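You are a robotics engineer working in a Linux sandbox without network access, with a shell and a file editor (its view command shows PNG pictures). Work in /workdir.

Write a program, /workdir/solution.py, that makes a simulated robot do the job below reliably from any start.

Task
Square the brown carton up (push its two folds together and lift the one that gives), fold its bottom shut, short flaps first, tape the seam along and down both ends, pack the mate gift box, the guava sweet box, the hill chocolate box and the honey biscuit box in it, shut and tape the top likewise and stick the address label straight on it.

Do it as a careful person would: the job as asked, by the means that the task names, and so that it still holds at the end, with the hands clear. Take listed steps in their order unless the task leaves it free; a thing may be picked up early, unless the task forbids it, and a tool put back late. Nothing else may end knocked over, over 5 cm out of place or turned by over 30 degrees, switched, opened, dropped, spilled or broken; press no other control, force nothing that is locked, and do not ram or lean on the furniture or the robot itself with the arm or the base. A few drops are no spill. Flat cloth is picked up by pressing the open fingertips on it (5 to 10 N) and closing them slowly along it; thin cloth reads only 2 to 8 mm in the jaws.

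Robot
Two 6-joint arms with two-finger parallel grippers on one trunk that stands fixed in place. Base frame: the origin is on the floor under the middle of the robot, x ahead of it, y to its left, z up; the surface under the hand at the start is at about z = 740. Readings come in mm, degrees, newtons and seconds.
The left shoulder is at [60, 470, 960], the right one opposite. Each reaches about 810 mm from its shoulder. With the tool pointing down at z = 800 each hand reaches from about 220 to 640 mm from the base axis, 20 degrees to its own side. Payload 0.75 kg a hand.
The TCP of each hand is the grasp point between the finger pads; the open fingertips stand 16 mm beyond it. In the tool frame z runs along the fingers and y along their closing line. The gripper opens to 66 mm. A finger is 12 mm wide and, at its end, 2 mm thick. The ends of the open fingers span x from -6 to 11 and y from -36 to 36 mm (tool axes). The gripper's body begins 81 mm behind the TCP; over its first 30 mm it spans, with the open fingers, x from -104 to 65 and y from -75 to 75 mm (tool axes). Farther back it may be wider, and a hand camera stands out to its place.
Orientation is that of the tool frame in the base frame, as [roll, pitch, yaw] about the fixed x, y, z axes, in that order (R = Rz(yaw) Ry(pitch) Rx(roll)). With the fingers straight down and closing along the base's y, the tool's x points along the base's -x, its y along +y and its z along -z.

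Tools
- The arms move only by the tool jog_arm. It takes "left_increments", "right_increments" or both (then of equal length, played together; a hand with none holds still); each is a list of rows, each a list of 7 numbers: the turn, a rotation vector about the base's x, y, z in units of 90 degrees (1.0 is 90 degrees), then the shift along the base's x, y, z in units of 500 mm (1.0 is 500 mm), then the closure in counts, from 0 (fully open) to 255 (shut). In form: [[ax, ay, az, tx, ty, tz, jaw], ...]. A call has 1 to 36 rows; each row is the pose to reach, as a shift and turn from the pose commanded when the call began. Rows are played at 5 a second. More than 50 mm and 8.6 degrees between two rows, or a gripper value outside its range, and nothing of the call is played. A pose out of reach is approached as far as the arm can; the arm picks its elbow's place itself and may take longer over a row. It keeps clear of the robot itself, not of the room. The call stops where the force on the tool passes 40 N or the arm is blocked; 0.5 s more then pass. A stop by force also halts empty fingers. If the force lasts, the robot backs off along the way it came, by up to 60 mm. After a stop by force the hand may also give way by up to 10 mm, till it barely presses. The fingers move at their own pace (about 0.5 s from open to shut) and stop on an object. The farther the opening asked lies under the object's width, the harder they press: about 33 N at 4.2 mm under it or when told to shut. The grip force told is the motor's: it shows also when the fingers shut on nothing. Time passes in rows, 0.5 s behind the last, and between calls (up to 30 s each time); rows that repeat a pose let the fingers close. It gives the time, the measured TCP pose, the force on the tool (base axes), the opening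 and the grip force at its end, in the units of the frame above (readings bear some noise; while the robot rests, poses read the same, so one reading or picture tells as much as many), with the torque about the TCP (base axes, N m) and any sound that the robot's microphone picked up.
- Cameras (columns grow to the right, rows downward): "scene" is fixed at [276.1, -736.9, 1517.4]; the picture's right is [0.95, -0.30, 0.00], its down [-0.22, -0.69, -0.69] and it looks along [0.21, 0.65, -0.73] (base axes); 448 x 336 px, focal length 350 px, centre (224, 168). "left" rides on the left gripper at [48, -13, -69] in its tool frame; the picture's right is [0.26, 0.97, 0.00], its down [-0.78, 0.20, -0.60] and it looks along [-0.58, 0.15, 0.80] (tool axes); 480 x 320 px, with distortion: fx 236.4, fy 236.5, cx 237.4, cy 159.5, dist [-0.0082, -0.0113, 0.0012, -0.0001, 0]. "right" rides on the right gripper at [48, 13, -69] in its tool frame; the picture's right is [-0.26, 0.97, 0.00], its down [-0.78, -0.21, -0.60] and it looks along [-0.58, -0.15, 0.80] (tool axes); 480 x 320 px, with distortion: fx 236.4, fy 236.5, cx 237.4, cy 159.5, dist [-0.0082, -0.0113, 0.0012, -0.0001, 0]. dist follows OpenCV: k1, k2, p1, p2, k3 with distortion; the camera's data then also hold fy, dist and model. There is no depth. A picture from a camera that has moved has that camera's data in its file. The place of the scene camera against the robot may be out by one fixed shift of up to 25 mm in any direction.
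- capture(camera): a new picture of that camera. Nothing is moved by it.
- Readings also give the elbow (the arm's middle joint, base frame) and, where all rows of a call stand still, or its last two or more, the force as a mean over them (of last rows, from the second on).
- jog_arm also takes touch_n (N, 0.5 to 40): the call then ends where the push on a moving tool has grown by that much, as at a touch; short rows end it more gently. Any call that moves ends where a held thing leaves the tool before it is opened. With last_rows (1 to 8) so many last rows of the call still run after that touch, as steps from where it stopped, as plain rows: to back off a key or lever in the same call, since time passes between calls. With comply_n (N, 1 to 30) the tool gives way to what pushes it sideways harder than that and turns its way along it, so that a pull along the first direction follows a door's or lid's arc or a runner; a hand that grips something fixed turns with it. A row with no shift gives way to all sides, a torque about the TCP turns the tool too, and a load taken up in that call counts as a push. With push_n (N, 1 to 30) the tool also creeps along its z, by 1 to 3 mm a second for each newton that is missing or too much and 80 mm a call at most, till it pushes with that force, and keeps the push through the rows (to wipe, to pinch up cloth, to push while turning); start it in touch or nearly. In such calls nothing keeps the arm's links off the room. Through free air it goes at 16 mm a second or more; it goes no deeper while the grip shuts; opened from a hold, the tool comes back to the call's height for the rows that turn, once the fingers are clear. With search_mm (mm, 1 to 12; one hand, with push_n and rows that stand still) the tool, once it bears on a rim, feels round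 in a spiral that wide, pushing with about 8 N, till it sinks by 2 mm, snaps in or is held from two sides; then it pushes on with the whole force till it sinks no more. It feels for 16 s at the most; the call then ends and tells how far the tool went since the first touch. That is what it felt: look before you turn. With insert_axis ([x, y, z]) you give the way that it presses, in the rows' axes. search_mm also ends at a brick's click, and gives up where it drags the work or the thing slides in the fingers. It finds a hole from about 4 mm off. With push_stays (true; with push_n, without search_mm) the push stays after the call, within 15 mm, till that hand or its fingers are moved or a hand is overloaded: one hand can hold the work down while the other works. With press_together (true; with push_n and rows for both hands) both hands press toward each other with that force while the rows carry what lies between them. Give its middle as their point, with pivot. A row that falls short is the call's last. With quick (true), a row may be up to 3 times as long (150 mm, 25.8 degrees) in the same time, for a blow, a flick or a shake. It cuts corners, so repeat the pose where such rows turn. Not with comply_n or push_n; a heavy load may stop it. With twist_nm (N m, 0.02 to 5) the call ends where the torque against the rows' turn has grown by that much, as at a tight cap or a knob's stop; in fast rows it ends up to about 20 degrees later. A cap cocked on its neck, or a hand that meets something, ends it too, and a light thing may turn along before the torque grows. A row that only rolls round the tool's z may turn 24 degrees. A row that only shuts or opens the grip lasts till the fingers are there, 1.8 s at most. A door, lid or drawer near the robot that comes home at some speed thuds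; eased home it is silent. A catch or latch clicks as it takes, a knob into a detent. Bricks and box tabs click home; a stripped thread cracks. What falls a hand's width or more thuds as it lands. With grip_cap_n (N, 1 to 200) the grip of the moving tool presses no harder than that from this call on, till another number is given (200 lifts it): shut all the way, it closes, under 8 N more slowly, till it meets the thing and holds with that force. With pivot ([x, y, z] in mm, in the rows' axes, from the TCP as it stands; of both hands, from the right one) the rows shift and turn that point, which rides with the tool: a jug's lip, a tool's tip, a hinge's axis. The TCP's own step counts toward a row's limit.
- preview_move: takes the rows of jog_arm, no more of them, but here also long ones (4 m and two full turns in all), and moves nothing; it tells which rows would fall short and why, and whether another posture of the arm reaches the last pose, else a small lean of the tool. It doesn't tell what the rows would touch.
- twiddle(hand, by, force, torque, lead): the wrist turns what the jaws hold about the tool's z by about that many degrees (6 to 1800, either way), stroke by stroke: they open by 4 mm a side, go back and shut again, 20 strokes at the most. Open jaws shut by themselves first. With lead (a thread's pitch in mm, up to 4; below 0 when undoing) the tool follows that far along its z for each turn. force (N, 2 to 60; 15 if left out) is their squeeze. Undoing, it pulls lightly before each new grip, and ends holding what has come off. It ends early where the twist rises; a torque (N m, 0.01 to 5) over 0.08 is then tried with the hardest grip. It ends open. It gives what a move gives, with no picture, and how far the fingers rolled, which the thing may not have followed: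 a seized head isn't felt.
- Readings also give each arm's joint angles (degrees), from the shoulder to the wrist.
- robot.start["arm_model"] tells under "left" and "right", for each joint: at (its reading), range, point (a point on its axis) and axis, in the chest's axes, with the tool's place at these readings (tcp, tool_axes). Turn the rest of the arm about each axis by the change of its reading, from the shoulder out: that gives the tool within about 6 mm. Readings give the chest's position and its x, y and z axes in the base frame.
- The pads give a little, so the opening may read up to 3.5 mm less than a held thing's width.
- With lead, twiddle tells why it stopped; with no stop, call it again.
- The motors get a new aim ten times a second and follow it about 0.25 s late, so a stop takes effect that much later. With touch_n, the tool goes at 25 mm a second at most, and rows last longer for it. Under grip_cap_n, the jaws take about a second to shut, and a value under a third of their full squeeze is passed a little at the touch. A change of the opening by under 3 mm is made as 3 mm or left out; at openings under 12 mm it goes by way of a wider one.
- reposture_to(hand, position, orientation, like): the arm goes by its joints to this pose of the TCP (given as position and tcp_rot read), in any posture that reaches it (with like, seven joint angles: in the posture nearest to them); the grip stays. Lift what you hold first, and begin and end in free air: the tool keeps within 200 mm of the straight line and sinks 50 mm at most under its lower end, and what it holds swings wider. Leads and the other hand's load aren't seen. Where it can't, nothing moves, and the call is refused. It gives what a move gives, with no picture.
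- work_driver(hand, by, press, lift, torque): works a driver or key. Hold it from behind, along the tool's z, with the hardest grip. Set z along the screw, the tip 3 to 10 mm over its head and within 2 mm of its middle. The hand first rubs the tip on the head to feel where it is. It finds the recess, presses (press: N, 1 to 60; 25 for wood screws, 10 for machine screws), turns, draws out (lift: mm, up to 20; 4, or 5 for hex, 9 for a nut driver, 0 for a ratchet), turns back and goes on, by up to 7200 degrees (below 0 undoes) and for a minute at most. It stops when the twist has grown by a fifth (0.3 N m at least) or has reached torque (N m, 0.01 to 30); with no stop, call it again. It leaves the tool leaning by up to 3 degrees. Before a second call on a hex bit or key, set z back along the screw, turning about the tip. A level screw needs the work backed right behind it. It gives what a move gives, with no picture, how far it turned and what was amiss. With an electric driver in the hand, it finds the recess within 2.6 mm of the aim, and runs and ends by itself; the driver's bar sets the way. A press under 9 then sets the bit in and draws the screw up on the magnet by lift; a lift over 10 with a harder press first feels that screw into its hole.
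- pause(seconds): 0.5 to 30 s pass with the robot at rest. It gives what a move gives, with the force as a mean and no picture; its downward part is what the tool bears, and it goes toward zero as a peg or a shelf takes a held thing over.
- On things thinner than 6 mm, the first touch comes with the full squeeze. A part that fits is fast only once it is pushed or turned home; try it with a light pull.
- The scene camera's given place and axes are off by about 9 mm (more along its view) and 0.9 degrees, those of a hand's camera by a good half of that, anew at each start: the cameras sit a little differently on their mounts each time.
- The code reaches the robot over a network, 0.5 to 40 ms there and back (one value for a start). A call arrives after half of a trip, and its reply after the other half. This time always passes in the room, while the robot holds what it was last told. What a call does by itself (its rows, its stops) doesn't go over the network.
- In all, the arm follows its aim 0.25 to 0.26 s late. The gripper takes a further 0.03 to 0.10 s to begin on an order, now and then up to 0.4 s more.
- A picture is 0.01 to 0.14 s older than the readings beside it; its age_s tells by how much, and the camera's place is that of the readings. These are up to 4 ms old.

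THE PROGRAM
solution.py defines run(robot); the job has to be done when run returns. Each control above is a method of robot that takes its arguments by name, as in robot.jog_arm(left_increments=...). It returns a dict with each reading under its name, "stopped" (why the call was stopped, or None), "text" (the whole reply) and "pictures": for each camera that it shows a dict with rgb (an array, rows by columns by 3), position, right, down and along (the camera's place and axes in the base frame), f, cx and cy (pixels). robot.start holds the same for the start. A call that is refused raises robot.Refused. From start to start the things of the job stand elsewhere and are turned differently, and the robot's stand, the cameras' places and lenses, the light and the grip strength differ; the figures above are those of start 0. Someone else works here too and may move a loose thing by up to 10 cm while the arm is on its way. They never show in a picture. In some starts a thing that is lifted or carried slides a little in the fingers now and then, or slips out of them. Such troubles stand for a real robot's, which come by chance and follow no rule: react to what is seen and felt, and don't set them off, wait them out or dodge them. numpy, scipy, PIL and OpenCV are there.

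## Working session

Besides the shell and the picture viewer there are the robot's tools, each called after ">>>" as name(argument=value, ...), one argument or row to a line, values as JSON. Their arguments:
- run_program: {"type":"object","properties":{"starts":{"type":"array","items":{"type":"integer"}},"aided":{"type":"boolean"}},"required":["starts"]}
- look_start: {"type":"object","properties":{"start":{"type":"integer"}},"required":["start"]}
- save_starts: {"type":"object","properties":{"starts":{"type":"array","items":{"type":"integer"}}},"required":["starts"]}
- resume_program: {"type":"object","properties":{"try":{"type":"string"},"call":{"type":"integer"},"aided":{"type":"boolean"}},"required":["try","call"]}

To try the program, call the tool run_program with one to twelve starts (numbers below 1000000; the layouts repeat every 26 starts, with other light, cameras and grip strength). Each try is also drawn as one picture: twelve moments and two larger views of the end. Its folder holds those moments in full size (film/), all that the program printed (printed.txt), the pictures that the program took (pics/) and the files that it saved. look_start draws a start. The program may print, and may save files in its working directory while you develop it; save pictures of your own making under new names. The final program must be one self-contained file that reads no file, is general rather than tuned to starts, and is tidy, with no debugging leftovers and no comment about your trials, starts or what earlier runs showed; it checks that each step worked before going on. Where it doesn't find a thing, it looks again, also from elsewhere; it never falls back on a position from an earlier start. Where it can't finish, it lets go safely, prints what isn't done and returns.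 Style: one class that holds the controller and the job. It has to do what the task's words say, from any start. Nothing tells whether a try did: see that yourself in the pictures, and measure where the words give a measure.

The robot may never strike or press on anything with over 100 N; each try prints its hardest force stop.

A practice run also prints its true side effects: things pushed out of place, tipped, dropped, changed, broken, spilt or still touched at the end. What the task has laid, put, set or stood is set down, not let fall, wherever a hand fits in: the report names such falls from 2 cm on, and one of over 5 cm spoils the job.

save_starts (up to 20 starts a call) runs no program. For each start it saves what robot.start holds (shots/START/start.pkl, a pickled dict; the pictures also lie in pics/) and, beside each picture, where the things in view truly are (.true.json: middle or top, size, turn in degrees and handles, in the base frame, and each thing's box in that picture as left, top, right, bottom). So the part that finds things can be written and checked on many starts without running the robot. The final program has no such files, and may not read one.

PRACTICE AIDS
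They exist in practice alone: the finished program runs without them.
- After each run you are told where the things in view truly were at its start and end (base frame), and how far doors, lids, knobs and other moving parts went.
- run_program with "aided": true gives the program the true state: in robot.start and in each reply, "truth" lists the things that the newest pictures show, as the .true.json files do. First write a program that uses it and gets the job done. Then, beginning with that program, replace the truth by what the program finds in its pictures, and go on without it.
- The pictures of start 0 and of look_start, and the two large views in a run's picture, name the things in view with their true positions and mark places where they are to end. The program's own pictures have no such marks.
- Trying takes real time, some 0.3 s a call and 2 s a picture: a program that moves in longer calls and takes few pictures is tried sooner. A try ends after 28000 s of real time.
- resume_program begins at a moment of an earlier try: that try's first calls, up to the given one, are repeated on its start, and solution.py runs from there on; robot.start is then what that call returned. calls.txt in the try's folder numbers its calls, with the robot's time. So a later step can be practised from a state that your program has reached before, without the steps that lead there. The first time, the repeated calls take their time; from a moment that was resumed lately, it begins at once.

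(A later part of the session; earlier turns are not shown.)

```bash
cd /workdir; cat src/a_head.py src/b_move.py
```

```text
"""Makes up, packs, tapes and labels a carton with two arms.

Lengths are in mm and angles in degrees. A pose is (TCP position, tool axes, opening).
The carton's own axes are `along` its seam, toward the robot, and `across` it, toward the left.
"""
import contextlib
import itertools
import re
from types import SimpleNamespace

import cv2
import numpy as np
from scipy.spatial.transform import Rotation

X, Y, Z = np.eye(3)
HANDS = LEFT, RIGHT = 'left', 'right'
SIDE = {LEFT: -1, RIGHT: 1}

# The robot.
SHOULDER = {LEFT: np.array([60.0, 470, 960]), RIGHT: np.array([60.0, -470, 960])}
UPPER_ARM, ELBOW_CRANK, FOREARM, WRIST, REACH = 305.9, 11.31, 300.0, 199.7, 590.0
JOINT_LOW = np.array([-175, -104, 33, -175, -105, -175])
JOINT_HIGH = np.array([175, 70, 178, 175, 126, 175])
OPEN, FINGERTIP = 66.0, 16.0
STICTION = np.array([.2, .15, .4, .12, .12, .2])
GIVE = np.array([.7, .43, .27, .7, .4, 2.4])  # degrees per N m
# Spread of an arm's faults: joint zeros, place of the arm, place and turn of its camera.
FAULT_SPREAD = np.array([1, .4, .4, 3, 1.5, 3, 3, 3, 3, 3.5, 3.5, 3.5, .5, .5, .5])
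EDGE_NOISE, CELL = 2.0, 4

# The things.
TABLE, TABLE_EDGE = 740.0, 225.0
HALF_LENGTH, HALF_WIDTH, WALL, FLAP = 122.0, 87.0, 101.0, 86.0
BOXES = {'mate gift box': ('green', (105, 55, 40)), 'guava sweet box': ('red', (90, 54, 34)),
         'hill chocolate box': ('purple', (100, 48, 26)), 'honey biscuit box': ('yellow', (85, 55, 40))}
BOX_POINTS = np.array([(a, b, 0) for a in np.linspace(-.5, .5, 5) for b in (-.5, 0, .5)])
LABEL, LABEL_HEIGHT = (114, 76), 75
HANDLE, BUTT, HUB, ROLLER = np.array([(-52, -17, 0), (-106, -17, 0), (37, 10.5, 0), (141.5, -50.5, 0)])
# Where the TCP holds the gun, and the tool's axes in the gun's once it has sagged in the jaws.
GUN_GRIP, GUN_SAG = np.array([-56, -17, -2.0]), Rotation.from_euler('xy', (180, -51), degrees=True).as_matrix()
GUN_REACH = np.radians(ROLLER[0] - GUN_GRIP[0])  # how far the roller goes for each degree that the gun swings in the jaws
GUN_HULL = np.array([(x, y, z) for x, y in ((153, -58), (60, -48), (-153, -28), (-153, -6), (-5, 45), (37, 63), (80, 45)) for z in (-29, 29)])
# Where both arms reach the carton well, as (x, y, yaw of `across`).
BOTTOM_SPOT, TURN_SPOT, PACK_SPOT, TOP_SPOT = (372, -90, 67), (312, -85, 85), (360, -25, 85), (392, -90, 67)
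GUN_SPOT = 450, -520  # the middle of the right hand's part of the table
# For each box: its place along the seam, the tool's lean toward the robot, and where along the box it is held.
STACKS = {'mate gift box': (-52, 30, 0), 'hill chocolate box': (-52, 30, 0),
          'guava sweet box': (60, -3, -18), 'honey biscuit box': (60, -3, -18)}
# Colours as log(red / green) and log(blue / green), less those of the table.
TINTS = [('table', 0, 0), ('table', .07, -.09), ('table', -.05, .07), ('grey', .17, .22), ('grey', .1, .36),
         ('green', -.27, -.2), ('red', 1.1, .27), ('red', .75, .27), ('purple', .48, .68),
         ('yellow', .3, -.5), ('yellow', .5, -.7), ('card', .38, -.06), ('card', .53, -.2),
         ('orange', .8, -.15), ('orange', .8, -.55)]


def vec(*parts):
    return np.array(parts, float)


def norm(v):
    return float(np.linalg.norm(v))


def unit(v):
    return v / (norm(v) + 1e-12)


def wrap(angle, period=360):
    return (angle + period / 2) % period - period / 2


def sin(angle):
    return np.sin(np.radians(angle))


def cos(angle):
    return np.cos(np.radians(angle))


def heading(yaw):
    return vec(cos(yaw), sin(yaw), 0)


def yaw_of(v):
    return np.degrees(np.arctan2(v[1], v[0]))


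def turn(rotation_vector):
    return cv2.Rodrigues(np.radians(rotation_vector))[0]


def turn_of(matrix):
    return Rotation.from_matrix(matrix).as_rotvec(degrees=True)


def axes(z, x):
    """Tool axes with the fingers along z and the camera's side toward x."""
    z = unit(z)
    y = unit(np.cross(z, x))
    return np.column_stack([np.cross(y, z), y, z])


def leaning(camera_side, *leans):
    """Axes of a tool that points down and leans by each (direction, angle)."""
    return axes(-Z - sum(way * sin(angle) / cos(angle) for way, angle in leans), camera_side)


def tips_at(point, tool, opening, side=0):
    """The pose with the fingertips' middle (or, by `side`, one fingertip) at a point."""
    return point - tool @ vec(0, side * opening / 2, FINGERTIP), tool, opening


def shifted(pose, shift=0, opening=None):
    return pose[0] + shift, pose[1], pose[2] if opening is None else opening


def backed(pose, distance, opening=None):
    return shifted(pose, -distance * pose[1][:, 2], opening)


def raised(pose):
    return shifted(backed(pose, 25), 35 * Z)


def between(a, b, share):
    return a[0] + (b[0] - a[0]) * share, turn(turn_of(b[1] @ a[1].T) * share) @ a[1], b[2]


def steps(a, b, step, swing):
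    return max(norm(b[0] - a[0]) / step, norm(turn_of(b[1] @ a[1].T)) / swing)


def watching(hand, eye, target, roll=0, opening=OPEN):
    """The pose from which a hand's camera sees a target just clear of the fingertips."""
    tool = axes(target - eye, (SHOULDER[hand] - eye) * (1, 1, 0) - 400 * Z) @ turn(Z * roll) @ turn(Y * 22)
    return eye - tool @ vec(48, 13 * SIDE[hand], -69), tool, opening


def forward(hand, q):
    """TCP, tool axes and elbow at these joint angles."""
    side = SIDE[hand]
    upper = turn(Z * side * q[0]) @ turn(Y * (q[1] + ELBOW_CRANK))
    lower = upper @ turn(Y * (q[2] - ELBOW_CRANK))
    tool = lower @ turn(Z * side * q[3]) @ turn(Y * q[4]) @ turn(Z * side * q[5])
    elbow = SHOULDER[hand] + upper[:, 2] * UPPER_ARM
    return elbow + lower[:, 2] * FOREARM + tool[:, 2] * WRIST, tool, elbow


def inverse(hand, pose, flipped=False):
    """Joint angles for a pose; the arm is stretched toward one that is out of reach."""
    side = SIDE[hand]
    wrist = pose[0] - pose[1][:, 2] * WRIST - SHOULDER[hand]
    bend = np.degrees(np.arccos(np.clip((wrist @ wrist - UPPER_ARM ** 2 - FOREARM ** 2)
                                        / (2 * UPPER_ARM * FOREARM), -1, 1)))
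    lean = yaw_of((wrist[2], norm(wrist[:2]))) - yaw_of((UPPER_ARM + FOREARM * cos(bend), FOREARM * sin(bend)))
    m = (turn(Z * yaw_of(wrist)) @ turn(Y * (lean + bend))).T @ pose[1]
    roll, pitch, spin = yaw_of(m[:, 2]), np.degrees(np.arccos(np.clip(m[2, 2], -1, 1))), yaw_of((-m[2, 0], m[2, 1]))
    if flipped:
        roll, pitch, spin = wrap(roll + 180), -pitch, wrap(spin + 180)
    return vec(side * yaw_of(wrist), lean - ELBOW_CRANK, bend + ELBOW_CRANK, side * roll, pitch, side * spin)


def nudged(hand, pose, q, change):
    """A pose after a small change of its joint angles `q`."""
    (a, a_tool, _), (b, b_tool, _) = forward(hand, q), forward(hand, q + change)
    return pose[0] + b - a, b_tool @ a_tool.T @ pose[1], pose[2]


def sag(q):
    """How far the joints give under the arm's own weight."""
    return vec(0, sin(q[1] + ELBOW_CRANK) + .43 * sin(q[1] + q[2]), .62 * sin(q[1] + q[2]), 0, 0, 0)


def pressing(hand, pose, force):
    """The pose to aim at so that the soft joints put a force on the fingertips at a pose."""
    q = inverse(hand, pose)
    tips = np.array([backed(nudged(hand, pose, q, d), -FINGERTIP)[0] for d in np.eye(6)]) - backed(pose, -FINGERTIP)[0]
    return nudged(hand, pose, q, GIVE * np.degrees(tips @ force) / 1000)


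def leeway(hand, pose, flipped=False):
    """Degrees between a pose and the nearest joint limit; below zero it is out of reach."""
    q = inverse(hand, pose, flipped)
    spare = REACH - norm(pose[0] - pose[1][:, 2] * WRIST - SHOULDER[hand])
    return min((q - JOINT_LOW).min(), (JOINT_HIGH - q).min(), spare / 2)


def leeway_along(hand, poses):
    """The least leeway on a way; below zero also if a joint would have to go the long way round."""
    leap = np.abs(np.diff([inverse(hand, p) for p in poses], axis=0)).max()
    return min(120 - leap, *(leeway(hand, p) for p in poses))


def hull(opening):
    """Points on the outside of the gripper, in tool axes."""
    points = [(x * (6 + .4 * min(d, 57)), y * (opening / 2 + 2 + .5 * min(d, 57)), d)
              for d in (0, 15, 30, 52, 75) for x in (-1, 1) for y in (-1, 1)]
    points += itertools.product((-22, 22), (-75, -38, 0, 38, 75), (92, 121))
    points += itertools.product((-122, -85, -50), (-25, 25), (109, 156))
    points += itertools.product((42, 72), (-22, 22), (83, 110))
    points += itertools.product((-30, 30), (-30, 30), (160, 200, 240))
    return np.array(points) * (1, 1, -1) + Z * FINGERTIP


def block(foot, yaw, size):
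    """An upright block as (middle, axes, half size)."""
    return vec(*foot) + Z * size[2] / 2, turn(Z * yaw), vec(*size) / 2


def askew(size, x, y, z, yaw, roll, pitch):
    """A block that is tilted about its middle."""
    middle, frame, half = block((x, y, z), yaw, size)
    return middle, frame @ turn(Y * pitch) @ turn(X * roll), half


def box_at(size, x, y, yaw, z=TABLE, roll=0, pitch=0):
    """A box by the middle of its underside; one that is propped up on something is higher, and may be tilted."""
    return SimpleNamespace(size=size, foot=vec(x, y, z), yaw=yaw, roll=roll, pitch=pitch)


def clearance(points, blocks):
    """Least distance from points to blocks, negative inside."""
    return min((np.abs((points - middle) @ frame) - half).max(1).min() for middle, frame, half in blocks)


def quad(corner, a, b):
    return np.array([corner, corner + a, corner + a + b, corner + b])


def plate(middle, a, b):
    return quad(middle - a / 2 - b / 2, a, b)


def faces(middle, frame, half):
    """The top and the sides of a block."""
    a, b, c = (frame * half).T
    return np.array([plate(middle + c, 2 * a, 2 * b)] + [plate(middle + s * u, 2 * v, 2 * c)
                                                         for u, v in ((a, b), (b, a)) for s in (-1, 1)])


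def flat_shape(x, y, yaw, gape=0):
    """The flat carton, by the middle of its left fold, the way to the right one, and how far its sheets gape."""
    fold, u, w = vec(x, y, TABLE), heading(yaw), heading(yaw + 90)
    sheets = (2, 170, 267, 10.5, 0, 1), (170, 410, 275, 13, 1, 0), (2, 240, 274, 3, 0, 0), (240, 410, 267, 6, 0, 1)
    return np.array([quad(fold + u * a + Z * (z + up * gape) - w * width / 2, u * (b - a) + Z * rise * gape, w * width)
                     for a, b, width, z, up, rise in sheets])


def tube_shape(x, y, yaw, angle):
    """The opened carton on its side, given like the flat one, with the angle at its right foot."""
    u, w = heading(yaw), heading(yaw + 90)
    foot, floor, wall = vec(x, y, TABLE + 2), u * 2 * HALF_LENGTH, (u * cos(angle) + Z * sin(angle)) * 2 * HALF_WIDTH
    return np.array([plate(foot + floor / 2 + k * (wall + 2 * Z), floor, w * 275) for k in (0, 1)]
                    + [plate(foot + wall / 2 + k * floor + (4 * k - 2) * u, wall, w * 267) for k in (0, 1)])


def carton_shape(rim, x, y, yaw, shear, near, far, back, front):
    """The standing carton, with its flaps folded in by the four angles."""
    a, b, quads = heading(yaw + 90) * (HALF_LENGTH + 1.5), heading(yaw + shear) * (HALF_WIDTH + 1.5), []
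    quads.append(plate(vec(x, y, TABLE), 2 * a, 2 * b))
    for out, side, top, angle in (a, b, rim - 4, near), (-a, b, rim - 4, far), (b, a, rim, back), (-b, a, rim, front):
        inward = unit(np.cross(np.cross(out, side), side))
        quads.append(quad(vec(x, y, TABLE) + out - side, 2 * side, Z * (top - TABLE)))
        width = side - 3 * unit(side)
        quads.append(quad(vec(x, y, top) + out - width, 2 * width, FLAP * (Z * cos(angle) + inward * sin(angle))))
    return np.array(quads)


def on_gun(points, x, y, yaw, side):
    """Where points of the gun are when it lies on the table."""
    return points * vec(1, side, side) @ turn(Z * yaw).T + (x, y, TABLE + 29)


def gun_shape(x, y, yaw, side):
    """The red parts of the tape gun: its handle and the hub of the roll, which a plate covers on one side."""
    if side < 0:
        return on_gun(faces(vec(-101, -17, 0), np.eye(3), vec(52, 11, 15)), x, y, yaw, side)
    rim = [HUB + 36 * heading(a) + 27 * Z for a in range(0, 360, 20)]
    hub = [[HUB + 27 * Z, rim[k - 2], rim[k - 1], rim[k]] for k in range(0, 18, 2)]
    return on_gun(np.vstack([faces(vec(-93, -17, 0), np.eye(3), vec(60, 11, 15)), hub]), x, y, yaw, side)


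def tape_shape(roller, frame):
    """The side of the gun's roll, and of the tape from there round the roller, that faces the carton."""
    bends = [HUB - ROLLER + 52 * heading(a) for a in (170, 220, 270)] + [11 * heading(a) for a in (265, 330)]
    return np.array([quad(a - 23 * Z, b - a, 46 * Z) for a, b in zip(bends, bends[1:])]) @ frame.T + roller


def label_shape(x, y, z, yaw, droop):
    """The label by the middle of its held end; the farther from there, the more steeply it hangs."""
    pieces = [LABEL[0] / 4 * (heading(yaw) * cos(droop * share) - Z * sin(droop * share)) for share in (0, .6, .9, 1)]
    return np.array([plate(vec(x, y, z) + end - piece / 2, piece, LABEL[1] * heading(yaw + 90))
                     for piece, end in zip(pieces, np.cumsum(pieces, 0))])


def outline(quads, shape):
    """Points on the outline of quads in a picture, as (face, edge, share of it, outward normal)."""
    sides = np.roll(quads, -1, 1) - quads
    length = np.linalg.norm(sides, axis=2)
    counts = np.clip(length // 5, 1, 60).astype(int).ravel()
    face, edge = np.divmod(np.repeat(np.arange(len(counts)), counts), 4)
    share = np.concatenate([(np.arange(n) + .5) / n for n in counts])
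    point = quads[face, edge] + share[:, None] * sides[face, edge]
    normal = sides[face, edge][:, ::-1] * (1, -1) / (length[face, edge, None] + 1e-9)

    def covered(p):
        offset = p[:, None, None] - quads
        cross = sides[..., 0] * offset[..., 1] - sides[..., 1] * offset[..., 0]
        return ((cross > 0).all(2) | (cross < 0).all(2)).any(1)

    ahead, behind = covered(point + .4 * normal), covered(point - .4 * normal)
    keep = (ahead != behind) & (point > 5).all(1) & (point < vec(shape[1], shape[0]) - 6).all(1)
    return face[keep], edge[keep], share[keep], (normal * np.where(ahead, -1, 1)[:, None])[keep]


def sample(image, pixels):
    pixels = pixels.astype(np.float32)
    return cv2.remap(image, pixels[..., 0], pixels[..., 1], cv2.INTER_LINEAR)


class CartonJob:
    """The controller and the job. A step that cannot be done raises RuntimeError."""

    def __init__(self, robot):
        self.robot, self.now = robot, robot.start
        self.fault = {h: np.zeros(15) for h in HANDS}
        self.goal, self.lead, self.aim, self.command, self.drift = {}, {}, {}, {}, {}
        for hand in HANDS:
            self.take_up(hand, self.unsagged(hand))
        self.load = {h: np.zeros((0, 3)) for h in HANDS}
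        self.table_tint = {h: vec(-.18, -.22) for h in HANDS}
        self.cells = np.stack(np.broadcast_arrays(*np.mgrid[140:800:CELL, -920:520:CELL], TABLE), -1)
        self.obstacles = {'table': block((400, 0, TABLE - 100), 0, (2000, 3000, 100)),
                          'stand': block((0, 0, 0), 0, (376, 1230, 833))}
        self.obstacles.update({h + ' shoulder': block(SHOULDER[h] * (1, 1, 0), 0, (160, 130, 940)) for h in HANDS})
        self.floor = self.tabletop = self.keep_free = self.flat = self.tube = self.carton = self.gun_home = self.label = None
        self.gun = vec(*GUN_SPOT, 0, 0)  # x, y, yaw, and 1 if its hub is up, -1 if down, 0 if it has yet to be found
        self.boxes, self.packed, self.heard, self.unsure, self.owed = {}, [], '', set(), {}
        self.ajar = self.gun_aside = self.gun_swing = 0

    # Moving

    def joints(self, hand):
        return np.delete(self.now[hand + '_joint angles'], 2)

    def read(self, hand):
        """The pose that the motors tell."""
        tool = Rotation.from_euler('xyz', self.now[hand + '_tcp_rot'], degrees=True).as_matrix()
        return vec(*self.now[hand + '_position']), tool, self.now[hand + '_grip_width']

    def unsagged(self, hand):
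        """The command that would hold the hand where it is."""
        return nudged(hand, self.read(hand), self.joints(hand), -sag(self.joints(hand)))

    def flipped(self, hand):
        return self.joints(hand)[4] < 0

    def corrected(self, hand, pose, sign, flipped=None):
        """Turns a motor pose into the true one (sign 1), or a true one into the motors' (sign -1)."""
        fault = sign * self.fault[hand]
        q = inverse(hand, pose, self.flipped(hand) if flipped is None else flipped)
        return shifted(nudged(hand, pose, q, fault[:6]), fault[6:9])

    def pose(self, hand):
        return self.corrected(hand, self.read(hand), 1)

    def tips(self, hand, side=0):
        position, tool, opening = self.pose(hand)
        return position + tool @ vec(0, side * opening / 2, FINGERTIP)

    def lag(self, hand):
        return self.goal[hand][0] - self.pose(hand)[0]

    def force(self, hand):
        return vec(*self.now.get(hand + '_mean force', self.now[hand + '_force']))

    def holds(self, hand, width, play=5):
        return abs(self.read(hand)[2] + 1 - width) < play

    def take_up(self, hand, command):
        """Starts afresh from the pose that the robot holds as its command."""
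        q = inverse(hand, command, self.flipped(hand))
        self.command[hand], self.aim[hand] = command, nudged(hand, command, q, sag(q))
        self.goal[hand], self.drift[hand] = self.corrected(hand, self.aim[hand], 1), (q + sag(q), np.zeros(6))
        self.drop_lead(hand)

    def commanded(self, hand, aim):
        """The pose to command so that the joints, which sag and stick, come to a motor pose."""
        q, (last, drift) = inverse(hand, aim, self.flipped(hand)), self.drift[hand]
        drift = np.clip(drift + (q - last) / .15, -1, 1)
        self.aim[hand], self.drift[hand] = aim, (q, drift)
        return nudged(hand, aim, q, (STICTION + vec(0, sag(q)[1] / 2, 0, 0, 0, 0)) * drift - sag(q))

    def send(self, rows, **options):
        """Plays rows of motor poses. Returns why it stopped: None, 'touch', 'slip' or 'jam'."""
        pace = 3 if 'quick' in options else 1
        queue = [{h: self.commanded(h, r[min(k, len(r) - 1)]) for h, r in rows.items()} for k in range(max(map(len, rows.values())))]
        while queue:
            part, done, queue, self.owed = [self.command], [], [self.owed | row for row in queue], {}
            for k, row in enumerate(queue):
                count = 1 + int(max(steps(part[-1][h], row[h], 49 * pace, 8.4 * pace) for h in row))
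                part, done = part + [{h: between(part[-1][h], row[h], (n + 1) / count) for h in row} for n in range(count)], done + [k] * count
            increments = {h + '_increments': [np.r_[turn_of(r[h][1] @ part[0][h][1].T) / 90, (r[h][0] - part[0][h][0]) / 500,
                                                    np.clip(255 * (1 - r[h][2] / OPEN), 0, 255)].tolist()
                                              for r in part[1:37]] for h in queue[0]}
            self.now = self.robot.jog_arm(**increments, **options)
            self.heard += ' '.join(re.findall('heard:.*', self.now['text']))
            short = re.search(r'out of reach.*?row (\d+).*short by ([\d.]+) mm', self.now['text'])
            why = self.now['stopped'] or short and float(short.group(2)) > 14 and short.group(0)
            if not why:
                k = int(short.group(1)) if short else 36
                self.command = self.command | part[:k + 1][-1]
                self.unsure.update(rows if short else ())
                queue = queue[done[k]:] if len(done) > k else []
                continue
            number = re.search(r'row (\d+)', why)
            k = int(np.clip(int(number.group(1)) if number else 1, 1, len(done)))
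            self.owed = {h: queue[0].get(h, self.command[h]) for h in HANDS if h not in rows}
            self.command = self.command | part[k]
            for hand in HANDS:
                self.command[hand] = shifted(self.unsagged(hand), 0, self.command[hand][2])
                self.unsure.add(hand)
            if 'held thing' in why and not any(len(self.load[h]) for h in HANDS):
                queue = queue[done[k - 1] + 1:] or queue[-1:]
                continue
            for hand in rows:
                self.take_up(hand, self.command[hand])
            return 'touch' if 'as was asked' in why else 'slip' if 'held thing' in why else 'jam'
        return None

    def move(self, ways, step=30, swing=7, hold=0, **options):
        """Takes the hands in straight lines, and together, through their lists of poses."""
        rows, last = {h: [] for h in ways}, dict(self.aim)
        for poses in zip(*ways.values()):
            aims = {h: self.corrected(h, (p[0] + self.lead[h][0], self.lead[h][1] @ p[1], p[2]), -1)
                    for h, p in zip(ways, poses)}
            count = max(1, int(np.ceil(max(steps(last[h], aims[h], step, swing) for h in ways))))
            for h in ways:
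                rows[h] += [between(last[h], aims[h], (k + 1) / count) for k in range(count)]
            last = aims
        self.goal.update({h: way[-1] for h, way in ways.items()})
        return self.send({h: r + r[-1:] * hold for h, r in rows.items()}, **options)

    def go(self, hand, *poses, **options):
        return self.move({hand: poses}, **options)

    def grip(self, hands, opening, **options):
        self.goal.update({h: shifted(self.goal[h], 0, opening) for h in hands})
        return self.send({h: [shifted(self.aim[h], 0, opening)] for h in hands}, **options)

    def correct_lead(self, hand, gain=1.0, limit=45):
        shift, twist = self.lead[hand]
        shift = shift + gain * self.lag(hand)
        miss = turn_of(self.goal[hand][1] @ self.pose(hand)[1].T)
        self.lead[hand] = unit(shift) * min(norm(shift), limit), turn(miss * (gain == 1)) @ twist

    def settle(self, hands, tolerance=2.5, tries=2):
        """Makes up for the soft joints until the hands stand at their goals."""
        for _ in range(tries):
            if max(norm(self.lag(h)) for h in hands) < tolerance:
                return
            for h in hands:
                self.correct_lead(h)
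            self.move({h: [self.goal[h]] for h in hands})

    def follow(self, ways, gain=.6, limit=30):
        """Leads the hands through poses against a load, pose by pose. Returns whether they got through."""
        for poses in zip(*ways.values()):
            stop = self.move({h: [p] for h, p in zip(ways, poses)}, step=12)
            if stop == 'jam' or max(norm(self.force(h)) for h in ways) > limit:
                return False
            for h in ways:
                self.correct_lead(h, gain)
        return True

    def feel_down(self, hands):
        """Lowers the hands in small steps till they no longer follow."""
        for _ in range(8):
            before = {h: self.tips(h)[2] for h in hands}
            self.move({h: [shifted(self.goal[h], -4 * Z)] for h in hands}, hold=1)
            hands = [h for h in hands if before[h] - self.tips(h)[2] > 1.5]
            if not hands:
                return

    def drop_lead(self, *hands):
        self.lead.update({h: (np.zeros(3), np.eye(3)) for h in hands})

    def body(self, hand, pose):
        """Points on the gripper, its load and the underside of the forearm."""
        forearm = np.linspace(pose[0] - pose[1][:, 2] * WRIST, forward(hand, inverse(hand, pose))[2], 5) - 30 * Z
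        return np.vstack([np.vstack([hull(pose[2]), self.load[hand]]) @ pose[1].T + pose[0], forearm])

    def blocks(self, *without):
        return [b for name, b in self.obstacles.items() if name not in without]

    def route(self, hand, start, end, opening, blocks):
        """Joint angles along a free way between two sets of them, lifted as little as needed."""
        def lifted(q, angle):
            up = forward(hand, q - vec(0, angle, 0, 0, 0, 0))
            pose = up[0] + (forward(hand, q)[1] - up[1])[:, 2] * WRIST, forward(hand, q)[1]
            return np.clip(inverse(hand, pose, q[4] < 0), JOINT_LOW, JOINT_HIGH)

        best = None
        for rise, fall in (0, 0), (10, 0), (0, 10), (10, 10), (20, 8), (8, 20), (20, 20), (32, 15), (15, 32), (35, 35):
            knots = [start] + [lifted(q, a) for q, a in ((start, rise), (end, fall)) if a] + [end]
            way = np.vstack([start] + [np.linspace(a, b, 2 + int(np.abs(b - a).max() / 3))[1:]
                                       for a, b in zip(knots, knots[1:])])
            poses = [(*forward(hand, q)[:2], opening) for q in way]
            gaps = np.array([clearance(self.body(hand, p), blocks) for p in poses])
            gone = np.cumsum([0] + [norm(a[0] - b[0]) for a, b in zip(poses, poses[1:])])
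            spare = (gaps - np.minimum(22, np.minimum(gaps[0] + gone / 8, gaps[-1] + (gone[-1] - gone) / 8))).min()
            if best is None or spare > best[0] + 2:
                best = spare, way
            if spare > -4:
                break
        return best[1]

    def travel(self, ways, step=75, swing=16, hold=1, tries=2):
        """Takes the hands quickly by their joints through lists of poses, round what is in the way."""
        rows = {}
        for hand, way in ways.items():
            blocks, flipped = self.blocks(), self.flipped(hand)
            for other in set(HANDS) - set(ways):
                position, tool, _ = self.pose(other)
                blocks.append((position + tool @ vec(-20, 0, -140), tool, vec(95, 70, 70)))
            last, poses, q = self.aim[hand], [], inverse(hand, self.aim[hand], flipped)
            for pose in way:
                if leeway(hand, pose, flipped) < -8:
                    raise RuntimeError(f'the {hand} hand does not reach {pose[0].round()}')
                route = self.route(hand, q, inverse(hand, self.corrected(hand, pose, -1), flipped), pose[2], blocks)
                fine = [(*forward(hand, a + (b - a) * k / 3)[:2], pose[2]) for a, b in zip(route, route[1:]) for k in (1, 2, 3)]
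                for this, following in zip(fine, fine[1:] + [None]):
                    if following is None or steps(last, following, step, swing) > 1:
                        poses.append(last := this)
                q = route[-1]
            rows[hand] = poses + poses[-1:] * hold
            self.goal[hand] = way[-1]
        self.drop_lead(*ways)
        stop = self.send(rows, quick=True)
        if stop == 'jam' and not self.now['stopped'] and tries > 1:  # it only fell short: plan anew from where it is
            return self.travel(ways, step, swing, hold, tries - 1)
        if stop == 'jam':
            raise RuntimeError('an arm was stopped on its way')
        for hand in self.unsure & set(ways) if hold and not stop else ():
            (position, tool, opening), aim, read = self.command[hand], self.aim[hand], self.read(hand)
            self.command[hand] = position + read[0] - aim[0], read[1] @ aim[1].T @ tool, opening
            self.unsure.remove(hand)
        return stop

    def repose(self, hand, pose, flipped):
        """Goes to a pose in free air, with the wrist bent the other way if need be."""
        if flipped == self.flipped(hand):
            self.travel({hand: [pose]})
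            return
        aim = shifted(self.corrected(hand, pose, -1, flipped), 0, self.aim[hand][2])
        self.now = self.robot.reposture_to(
            hand=hand, position=aim[0].tolist(), like=np.insert(inverse(hand, aim, flipped), 2, 0).tolist(),
            orientation=Rotation.from_matrix(aim[1]).as_euler('xyz', degrees=True).tolist())
        if self.now['stopped']:
            raise RuntimeError('an arm was stopped on its way')
        self.take_up(hand, aim)
        self.unsure.discard(hand)
        self.owed.pop(hand, None)

    def resting(self, hand):
        return watching(hand, vec(300, -SIDE[hand] * 330 - 70, 1180), vec(345, -90, 845))
```

```bash
cd /workdir; cat src/c_see.py src/e_open.py
```

```text
    # Seeing

    def look(self, hand):
        """A picture from a hand's camera, with a mask for each colour."""
        reply = self.robot.capture(camera=hand)
        return self.view_of(hand, reply['pictures'][hand], self.joints(hand), self.read(hand))

    def view_of(self, hand, shot, joints, pose):
        lens = np.array([[shot['f'], 0, shot['cx']], [0, shot.get('fy', shot['f']), shot['cy']], [0, 0, 1]])
        rgb = cv2.undistort(shot['rgb'], lens, vec(*shot.get('dist', [0] * 5))).astype(np.float32)
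        view = SimpleNamespace(hand=hand, lens=lens, rgb=rgb, joints=joints, eye=vec(*shot['position']),
                               axes=np.column_stack([shot['right'], shot['down'], shot['along']]))
        fingers = np.zeros(rgb.shape[:2], np.uint8)
        for side in (-1, 1):
            corners = [vec(x * (8 + .325 * d), side * (pose[2] / 2 - 2 + y * (6 + .46 * d)), FINGERTIP + 2 - d)
                       for d in (0, 72) for x in (-1, 1) for y in (0, 1)]
            pixels = self.project(view, corners @ pose[1].T + pose[0], np.zeros(15))
            cv2.fillConvexPoly(fingers, cv2.convexHull(pixels.astype(np.int32)), 1)
        scene = rgb[..., 1][(fingers == 0) & (rgb.min(2) < 190)]
        smooth = cv2.GaussianBlur(rgb, (0, 0), .7) * np.float32(np.clip(105 / np.median(scene), 1, 2.5))
        light = np.log(smooth + 8)
        tint = light[..., ::2] - light[..., 1:2]
        table = (np.abs(tint - self.table_tint[hand]).max(2) < .13) & (tint.max(2) < -.06) & (smooth[..., 1] > 50)
        if table.mean() > .05:
            self.table_tint[hand] = np.median(tint[table], 0)
        tint = tint - self.table_tint[hand].astype(np.float32)
        nearest = np.argmin([(tint[..., 0] - r) ** 2 + (tint[..., 1] - b) ** 2 for _, r, b in TINTS], 0)
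        names = [name for name, _, _ in TINTS]
        nearest[(smooth.max(2) < 13) | (fingers > 0) & (smooth.max(2) < 90)] = names.index('grey')
        masks = {name: (np.array(names) == name)[nearest].astype(np.float32) for name in set(names)}
        masks['white'] = masks['grey'] * (smooth.min(2) > 150)
        masks['hidden'] = cv2.morphologyEx(masks['grey'] - masks['white'], cv2.MORPH_OPEN, np.ones((4, 4)))
        for name, size in ('card', 5), ('white', 7), ('red', 7), ('purple', 7), ('yellow', 7), ('green', 11):
            solid = cv2.medianBlur(masks[name], 3)
            masks[name] = cv2.morphologyEx(solid, cv2.MORPH_CLOSE, cv2.getStructuringElement(cv2.MORPH_ELLIPSE, (size, size)))
        eye, frame = self.camera(view)
        rays = np.dstack([*np.mgrid[:rgb.shape[0], :rgb.shape[1]][::-1], np.ones(rgb.shape[:2])]) @ (frame @ np.linalg.inv(lens)).T
        floor = (eye[0] - TABLE_EDGE) * rays[..., 2] > (eye[2] - TABLE) * rays[..., 0]
        masks['unclear'] = np.maximum(masks['hidden'], floor)  # the floor has the colour of card
        view.masks = masks
        return view

    def camera(self, view, fault=None):
        """The true place and axes of the camera that took a view."""
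        fault = self.fault[view.hand] if fault is None else fault
        read, tool, _ = forward(view.hand, view.joints)
        true, true_tool, _ = forward(view.hand, view.joints + fault[:6])
        eye = true + fault[6:9] + true_tool @ ((view.eye - read) @ tool + fault[9:12])
        return eye, true_tool @ tool.T @ view.axes @ turn(fault[12:])

    def project(self, view, points, fault=None):
        eye, frame = self.camera(view, fault)
        rays = (points - eye) @ frame @ view.lens.T
        return rays[..., :2] / np.maximum(rays[..., 2:], 1)

    def floor_map(self, views, colour, height):
        """Per cell of the table: 1 where the views show the colour at that height, -1 where another, 0 if hidden."""
        votes, weights = 0, 1e-3
        for view in views:
            pixels = self.project(view, self.cells + Z * height)
            rays = self.cells + Z * height - view.eye
            seen = sample(1 - view.masks['hidden'] * (.7 if colour == 'white' else 1), pixels)
            seen = seen * (rays[..., 2] ** 2 / (rays ** 2).sum(2)) ** 2
            votes, weights = votes + seen * (2 * sample(view.masks[colour], pixels) - 1), weights + seen
        return (votes / (weights + .05)).astype(np.float32)

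    def scan(self, views, colour, height, size, yaws, allowed=True):
        """Where a level rectangle of a colour fits best, as (x, y, yaw) and a score up to 1."""
        chart, best = self.floor_map(views, colour, height), (None, -1)
        half = int(np.hypot(*size) / 2 / CELL) + 6
        grid = np.stack(np.mgrid[-half:half + 1, -half:half + 1], -1) * CELL
        for yaw in yaws:
            out = (np.abs(grid @ turn(Z * yaw)[:2, :2]) - vec(*size) / 2).max(2)
            inner, rim = out < 0, (out > 3) & (out < 22)
            score = cv2.filter2D(chart, -1, (.6 * inner / inner.sum() - .4 * rim / rim.sum()).astype(np.float32),
                                 borderType=cv2.BORDER_CONSTANT) * allowed
            if score.max() > best[1]:
                best = vec(*self.cells[np.unravel_index(score.argmax(), score.shape)][:2], yaw), score.max()
        return best

    def cover(self, views, shape, guess, strides):
        """Shifts a model of card until its silhouettes cover the card in the views."""
        charts = [cv2.resize((2 * v.masks['card'] - 1) * (1 - v.masks['unclear']), None, fx=.25, fy=.25, interpolation=cv2.INTER_AREA)
                  for v in views]

        def score(values):
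            total = 0
            for view, chart in zip(views, charts):
                silhouette = np.zeros(chart.shape, np.uint8)
                for corners in np.clip(self.project(view, shape(values)) * 2, -8000, 8000).astype(np.int32):
                    cv2.fillConvexPoly(silhouette, corners, 1, shift=3)
                total += (chart * silhouette).sum()
            return total

        best = vec(*guess)
        for scale, stride in itertools.product((4, 4, 4, 2, 2, 1, 1), np.diag(strides)[np.nonzero(strides)]):
            best = max((best, best + stride * scale, best - stride * scale), key=score)
        return best

    def edges(self, view, colour, quads, reach):
        """Seeks the colour's edge across the model's outline: which points, their normals and where it was found."""
        face, edge, share, normal = outline(self.project(view, quads), view.rgb.shape)
        if not len(face):
            return None
        start = self.project(view, quads[face, edge] * (1 - share[:, None]) + quads[face, (edge + 1) % 4] * share[:, None])
        offsets = np.arange(-reach - 4, reach + 4.1, .5)
        lines = start[:, None] + offsets[:, None] * normal[:, None]
        total = np.cumsum(sample(view.masks[colour], lines), 1)
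        fall, where = (2 * total[:, 8:-8] - total[:, :-16] - total[:, 16:]) / 8, offsets[8:-8] + .25
        best = np.argmax(fall - .25 * np.abs(where) / reach, 1)
        shades = sample(view.rgb, lines)
        slope = np.linalg.norm(shades[:, 2:] - shades[:, :-2], axis=2) ** 3 * (np.abs(offsets[1:-1] - where[best, None]) < 1.8)
        found = start + normal * (slope @ offsets[1:-1] / (slope.sum(1) + 1e-9))[:, None]
        shown = 1 - view.masks['unclear' if colour == 'card' else 'hidden'] * (colour != 'white')
        good = (fall.max(1) > .55) & (sample(shown, (found + 4 * normal)[None])[0] > .5)
        open_view = sample(shown, (start + 4 * normal)[None])[0] > .5
        return SimpleNamespace(view=view, face=face[good], edge=edge[good], share=share[good, None],
                               normal=normal[good], found=found[good], expected=(open_view | good).sum())

    def fit(self, views, model, guess, spread, reaches=(14, 8, 4, 3), calibrate=False, play=2):
        """Fits a model, which gives (colour, quads) pairs, to the outlines in the views.

        With `calibrate` the arms' faults are fitted along with it. Returns the values, their
        uncertainty, and the share of the outline in view that agrees within `play` pixels."""
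        n = len(guess)
        prior, spread = vec(*guess), vec(*spread)
        values = prior.copy()
        if calibrate:
            prior, spread = np.r_[prior, np.zeros(30)], np.r_[spread, FAULT_SPREAD, FAULT_SPREAD]
            values = np.r_[values, self.fault[LEFT], self.fault[RIGHT]]

        def faults(v):
            return dict(zip(HANDS, v[n:].reshape(2, -1))) if calibrate else self.fault

        def misses(v):
            parts, fault, out = model(v[:n]), faults(v), []
            for k, m in marks:
                quads = parts[k][1]
                points = quads[m.face, m.edge] * (1 - m.share) + quads[m.face, (m.edge + 1) % 4] * m.share
                out.append(((self.project(m.view, points, fault[m.view.hand]) - m.found) * m.normal).sum(1))
            return np.concatenate(out)

        for reach in reaches:
            marks = [(k, self.edges(view, colour, quads, reach))
                     for view in views for k, (colour, quads) in enumerate(model(values[:n]))]
            marks = [(k, m) for k, m in marks if m]
            if sum(len(m.face) for _, m in marks) < 8:
                return values[:n], spread[:n], 0
            miss = left = misses(values)
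            slope = np.array([misses(values + step) - miss for step in np.eye(len(values)) * .02]).T / .02
            for scale in (reach, reach / 2, reach / 4, reach / 4):
                weighted = slope.T / (1 + (left / scale) ** 2) / EDGE_NOISE ** 2
                information = weighted @ slope + np.diag(spread ** -2.0)
                step = -np.linalg.solve(information, weighted @ miss + (values - prior) / spread ** 2)
                left = miss + slope @ step
            values = values + step
            self.fault = faults(values)
        agree = (np.abs(left) < play).sum() / sum(m.expected for _, m in marks)
        return values[:n], np.sqrt(np.diag(np.linalg.inv(information)))[:n], agree

    # Opening the carton

    def overview(self):
        self.travel({h: [self.resting(h)] for h in HANDS})
        views = [self.look(h) for h in HANDS]
        self.see_boxes(views[:1])
        return views

    def find_card(self, views, shape, guesses, strides, spread):
        """Fits a model of the carton; looks again from higher up if the views do not bear it out."""
        for rise in (0, 50, 95):
            if rise:
                self.travel({h: [shifted(self.resting(h), vec(-.3, -SIDE[h] * .5, 1) * rise)] for h in HANDS})
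                views = [self.look(h) for h in HANDS]
            best = None, .5
            for guess, share in itertools.product(guesses, (1, 0)):
                start = self.cover(views, lambda v: shape(*v), guess, np.multiply(strides, share))
                values, _, agree = self.fit(views, lambda v: [('card', shape(*v))], start, spread, (10, 6, 4) if share else (24, 14, 8, 4))
                best = max(best, (values, agree), key=lambda fit: fit[1])
                if agree > .7:
                    break
            if best[0] is not None:
                return best[0]
        raise RuntimeError('the carton is not to be seen as it should be')

    def see_flat(self, views):
        """Finds the carton that lies flat or, after a try that failed, ajar."""
        if self.ajar:
            *place, self.ajar = self.find_card(views, tube_shape, [(*self.flat, self.ajar)], (8, 8, 2, 4), (30, 30, 10, 10))
        else:
            *place, _ = self.find_card(views, flat_shape, [(*self.flat, 0)], (8, 8, 2, 0), (30, 30, 10, 10))
        self.flat = vec(*place)

    def see_tube(self, views, guesses):
        self.tube = self.find_card(views, tube_shape, guesses, (8, 8, 2, 4), (30, 30, 10, 20))
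        corners = tube_shape(*self.tube).reshape(-1, 3)
        self.obstacles['carton'] = block((*corners.mean(0)[:2], TABLE), self.tube[2],
                                         (np.ptp(corners @ heading(self.tube[2])), 275, np.ptp(corners[:, 2])))

    def at_fold(self, hand, point, yaw, opening=OPEN, lean=17):
        """A hand that leans away from the flat carton, with its lower fingertip at a point."""
        out = heading(yaw) * SIDE[hand]
        return tips_at(point, leaning(-heading(yaw + 90), (out, lean)), opening, -SIDE[hand])

    def at_folds(self, x, y, yaw, heights=(TABLE, TABLE)):
        """Both hands with a fingertip just outside a fold."""
        return {LEFT: self.at_fold(LEFT, vec(x, y, heights[0]) - 14 * heading(yaw), yaw, 0, 42),
                RIGHT: self.at_fold(RIGHT, vec(x, y, heights[1]) + 424 * heading(yaw), yaw)}

    def flat_cost(self, x, y, yaw):
        """How ill a place of the flat carton suits the work on it."""
        fold, u, w = vec(x, y, TABLE + 5), heading(yaw), heading(yaw + 90)
        rim = np.array([fold + u * a + w * b + Z * max(z, -a) for a in range(-75, 421, 25) for b in range(-138, 139, 46) for z in (0, 70)])
        blocks = self.blocks('table', 'carton', *BOXES)
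        gaps = [clearance(rim, blocks) - 14] + [clearance(self.body(*hand), blocks) - 8 for hand in self.at_folds(x, y, yaw).items()]
        gaps += [x - 355, 435 - x, y + 112, 3 * (8 - abs(yaw + 90))]
        return (abs(x - 395) + abs(y + 10) + abs(yaw + 90)) / 10 - 4 * sum(min(0, gap) for gap in gaps)

    def flat_spot(self, yaw):
        return vec(*min(itertools.product(range(360, 500, 7), range(-105, 56, 10), [yaw]), key=lambda s: self.flat_cost(*s)))

    def on_flat(self, hand, place, distance, lean):
        """Shut fingers on the flat carton, at a distance from its left fold, leaning toward their shoulder."""
        point = vec(*place[:2], TABLE + 12) + heading(place[2]) * distance
        return tips_at(point, leaning(-X, (unit((SHOULDER[hand] - point) * (1, 1, 0)), lean)), 0)

    def drag_flat(self, holds, spot):
        """Slides the flat carton with a press that goes by each arm's reach, as it is stiffer near its shoulder."""
        def pose(hand, share, shift):
            return shifted(self.on_flat(hand, self.flat + (spot - self.flat) * share, *holds[hand]), shift)

        rise = 60 + 2 * HALF_WIDTH * sin(self.ajar)
        self.travel({LEFT: [self.resting(LEFT)]} | {h: [pose(h, 0, rise * Z)] for h in holds})
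        self.move({h: [pose(h, 0, 5 * Z)] for h in holds}, step=20, hold=1)
        self.feel_down(holds)
        depth = {h: np.interp(norm((self.tips(h) - SHOULDER[h])[:2]), (290, 420, 700), (2.3, 6.2, 10.3)) for h in holds}
        press = {h: vec(-6, 0, self.tips(h)[2] - TABLE - 12 - depth[h]) for h in holds}
        self.move({h: [pose(h, k, press[h]) for k in (0, .35, .7, 1.06)] for h in holds}, step=18, swing=4, hold=1)
        self.move({h: [shifted(self.pose(h), rise * Z, 0)] for h in holds})
        self.flat = spot

    def place_flat(self):
        """Brings the flat carton to where both hands reach its folds freely; only two hands can turn it."""
        for attempt in range(8):
            self.see_flat(self.overview())
            spot = self.flat_spot(-90)
            lean = next((a for a in range(10, 45, 3) if all(leeway(LEFT, shifted(self.on_flat(LEFT, place, 45, a), up * Z)) > 3
                                                            for place in (self.flat, spot) for up in (0, 70))), None)
            spot = spot if lean else self.flat_spot(self.flat[2])
            in_place = (self.flat_cost(*self.flat) < self.flat_cost(*spot) + 12 + 6 * attempt
                        or norm((spot - self.flat) * (1, 1, 3)) < 14 + 4 * attempt)
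            self.keep_free = self.body(LEFT, self.at_folds(*(self.flat if in_place else spot))[LEFT])
            if self.make_room():
                continue
            if in_place:
                return
            self.drag_flat({LEFT: (45, lean), RIGHT: (245, 10)} if lean else {RIGHT: (205, 0)}, spot)

    def pinch_folds(self, lift):
        """Sets a fingertip of each hand against a fold. Returns the carton's right foot, or None if that fails.

        The folds only give if they are pushed on the line between the two sheets, `lift` over the table."""
        def poses(*heights):
            return {h: [self.at_folds(*self.flat, z)[h] for z in heights] for h in HANDS}

        self.travel(poses((TABLE + 75,) * 2))
        before = self.flat
        self.see_flat([self.look(h) for h in HANDS])
        u = heading(self.flat[2])
        if abs((self.flat - before)[:2] @ u[:2]) > 11 or norm(self.flat - before) > 35:
            return None
        self.move(poses((TABLE + 22,) * 2, (TABLE + 4,) * 2), step=18)
        self.feel_down(HANDS)
        floor = vec(*(self.tips(h, -SIDE[h])[2] for h in HANDS))
        if floor.max() < TABLE + 20:
            self.move(poses(floor + (-4, lift)))
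            self.settle([RIGHT], 1.5, 3)
            for push in (40, 10, 8, 8):
                self.go(RIGHT, shifted(self.goal[RIGHT], -push * u), step=10)
                if self.lag(RIGHT) @ -u > 12:
                    return vec(*self.tips(RIGHT, -1)[:2], floor[1] + 4) - 2 * HALF_WIDTH * u
        self.move({h: [shifted(self.pose(h), 70 * Z)] for h in HANDS})
        return None

    def on_wall(self, foot, *arc, opening=OPEN, on_top=False):
        """The right hand round the carton's right foot, through (angle, push, press, lean).

        Its outer fingertip follows the fold; with `on_top`, its inner one follows the upper wall."""
        u = heading(self.flat[2])
        foot = foot + on_top * (4 * Z - 46 * u)
        return [tips_at(foot + 2 * HALF_WIDTH * (u * cos(angle) + Z * sin(angle)) - push * u - press * Z,
                        leaning(np.cross(u, Z), (u, lean)), opening, 1 if on_top else -1) for angle, push, press, lean in arc]

    def swing_wall(self, foot, *arc, opening=OPEN, on_top=False, **options):
        return self.go(RIGHT, *self.on_wall(foot, *arc, opening=opening, on_top=on_top), **options)

    def raise_fold(self, foot):
        """Lifts the right fold, pushes till it gives and takes the walls upright. Returns the right foot, or None."""
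        u, stop, span = heading(self.flat[2]), self.tips(LEFT), norm(self.tips(RIGHT, -1) - self.tips(LEFT))
        self.swing_wall(foot, (2, 16, 0, 17), (9, 18, 0, 17), step=8)
        for push in (36, 48):
            stopped = self.swing_wall(foot, *((a, p, 0, 17) for a, p in ((9, push), (9, push), (10, push), (19, 30), (29, 22))), step=8, hold=1)
            if norm(self.tips(RIGHT, -1) - self.tips(LEFT)) < span - 7 and self.lag(RIGHT) @ -u > 5:
                self.swing_wall(foot, *((a, 10 - a / 10, 3, 17) for a in (36, 46, 56, 66, 76, 85)), opening=46, step=14)
                if norm(self.lag(RIGHT)) < 30:
                    return foot + ((self.tips(LEFT) - stop) @ u) * u
                break
            if stopped or self.lag(RIGHT) @ -u < 5:
                break
        self.swing_wall(foot, (28, -8, 0, 17), (2, -26, 0, 17), (2, -40, -80, 17), step=20)
        self.go(LEFT, shifted(self.goal[LEFT], 70 * Z - 30 * u))
        return None

    def raise_again(self):
        """Takes the walls of a carton that stands ajar upright, against the left hand. Returns the right foot."""
        u = heading(self.flat[2])
        foot = vec(*self.flat[:2], TABLE + 3) + 2 * HALF_LENGTH * u
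        over, down = (self.at_folds(*self.flat, (z, z))[LEFT] for z in (TABLE + 75, TABLE + 6))
        self.travel({LEFT: [over], RIGHT: self.on_wall(foot, (self.ajar, -24, -60, 17))})
        self.move({LEFT: [down], RIGHT: self.on_wall(foot, (self.ajar, -24, 10, 17))}, step=18)
        self.feel_down([LEFT])
        foot += ((self.tips(LEFT) - foot) @ u + 2 * HALF_LENGTH + 3) * u
        self.swing_wall(foot, *((a, 4, 10, 17) for a in np.linspace(self.ajar, 85, 7)), step=12)
        self.swing_wall(foot, (85, 4, 10, 17), opening=46)
        return foot

    def bend_walls(self, foot):
        """Takes the upright walls well over, as they spring back.

        First the inner fingertip holds the upper wall, so that the outer one can get behind the right wall.
        Its press also keeps the carton from sliding once the left hand has made way."""
        u = heading(self.flat[2])
        self.swing_wall(foot, (86, 2, 5, 8), (87, 2, 12, 1), (88, 2, 17, -6), opening=46, on_top=True, step=10, hold=1)
        press = 17 + np.clip(13 + self.lag(RIGHT)[2], -5, 7)
        self.swing_wall(foot, (89, 2, press, -4), (91, 2, press, 6), (94, 2, press, 18), on_top=True, step=10)
        self.go(LEFT, shifted(self.goal[LEFT], 60 * Z - 45 * u), shifted(self.goal[LEFT], 190 * Z - 150 * u), step=40)
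        over = (101, 0), (110, 3), (119, 6), (127, 8), (135, 9), (135, 9)
        self.swing_wall(foot, *((a, 4, press - up, 18) for a, up in over), on_top=True, step=15)
        self.obstacles['carton'] = block((*(foot - 90 * u)[:2], TABLE), self.flat[2], (320, 275, 172))
        back = (122, 13), (108, 15), (94, 17), (80, 21), (68, 39), (68, 99)
        self.swing_wall(foot, *((a, 0, press - up, 18) for a, up in back), on_top=True, step=20)

    def square_up(self):
        for lift in (10, 8, 12, 10, 7, 10):
            self.place_flat()
            foot = self.raise_again() if self.ajar else self.pinch_folds(lift)
            foot = foot if foot is None or self.ajar else self.raise_fold(foot)
            if foot is None:
                continue
            self.bend_walls(foot)
            left_foot = foot - 2 * HALF_LENGTH * heading(self.flat[2])
            self.see_tube(self.overview(), [(*left_foot[:2], self.flat[2], angle) for angle in (70, 35, 3)])
            if self.tube[3] > 55:
                return
            del self.obstacles['carton']
            self.flat, self.ajar = self.tube[:3], self.tube[3] * (self.tube[3] > 10)
        raise RuntimeError('the carton does not open')

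    def hanging(self, hinge, yaw, tip, opening=0):
        """The right hand on the long flap by which the opened carton is tipped upright."""
        axis, side, out = (turn(Z * yaw) @ turn(Y * tip)).T
        way = axis * cos(20) + side * sin(20)
        return hinge - 64 * axis - 10 * side, axes(way, np.cross(way, out)), opening

    def stand_up(self):
        """Takes the opened carton by its upper bottom flap and stands it bottom up."""
        for _ in range(3):
            x, y, yaw, angle = self.tube
            u, yaw = heading(yaw), yaw + 90
            wall = 2 * HALF_WIDTH * (u * cos(angle) + Z * sin(angle))
            hinge = vec(x, y, TABLE + 3) + HALF_LENGTH * u + wall - WALL / 2 * heading(yaw)
            self.travel({RIGHT: [backed(self.hanging(hinge + up * Z, yaw, 12, OPEN), 52) for up in (110, -12)]}, step=60)
            self.go(RIGHT, self.hanging(hinge - 6 * Z, yaw, 7, OPEN), step=20)
            self.go(RIGHT, self.hanging(hinge - 2 * Z, yaw, 4), hold=4)
            if self.holds(RIGHT, 4, 2.2):
                break
            self.go(RIGHT, *(backed(self.hanging(hinge + up * Z, yaw, 12, OPEN), 52) for up in (-12, 110)))
            self.see_tube(self.overview(), [self.tube])
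        else:
            raise RuntimeError('the flap is not to be gripped')
        to_middle = HALF_WIDTH * vec(-sin(angle), cos(angle), 0)
        start, end = vec(440, -135, 990) + to_middle, vec(*BOTTOM_SPOT[:2], 975)
        way = [self.hanging(vec(x, hinge[1] + (-135 - hinge[1]) * tip / 90, z), yaw * (1 - tip / 90), tip)
               for x, z, tip in ((hinge[0] - 5, 960, 10), (365, 1000, 35), (400, 1000, 65), (440, 990, 90))]
        for share in np.linspace(.125, 1, 8):
            yaw = (BOTTOM_SPOT[2] - 180) * share
            way.append(self.hanging(start + (end - start) * share - turn(Z * yaw) @ to_middle, yaw, 90))
        self.go(RIGHT, *way, shifted(way[-1], -30 * Z), step=24, swing=7.5, hold=3)
        self.settle([RIGHT], tries=1)
        self.go(RIGHT, shifted(way[-1], -51 * Z), step=8, hold=1)
        self.grip([RIGHT], 40)
        self.go(RIGHT, backed(self.goal[RIGHT], 70))
        self.note_carton(TABLE + 2 * FLAP + WALL - 86, (*BOTTOM_SPOT, angle - 90, 0, 0, 0, 0))
        self.see_carton(self.overview())
```

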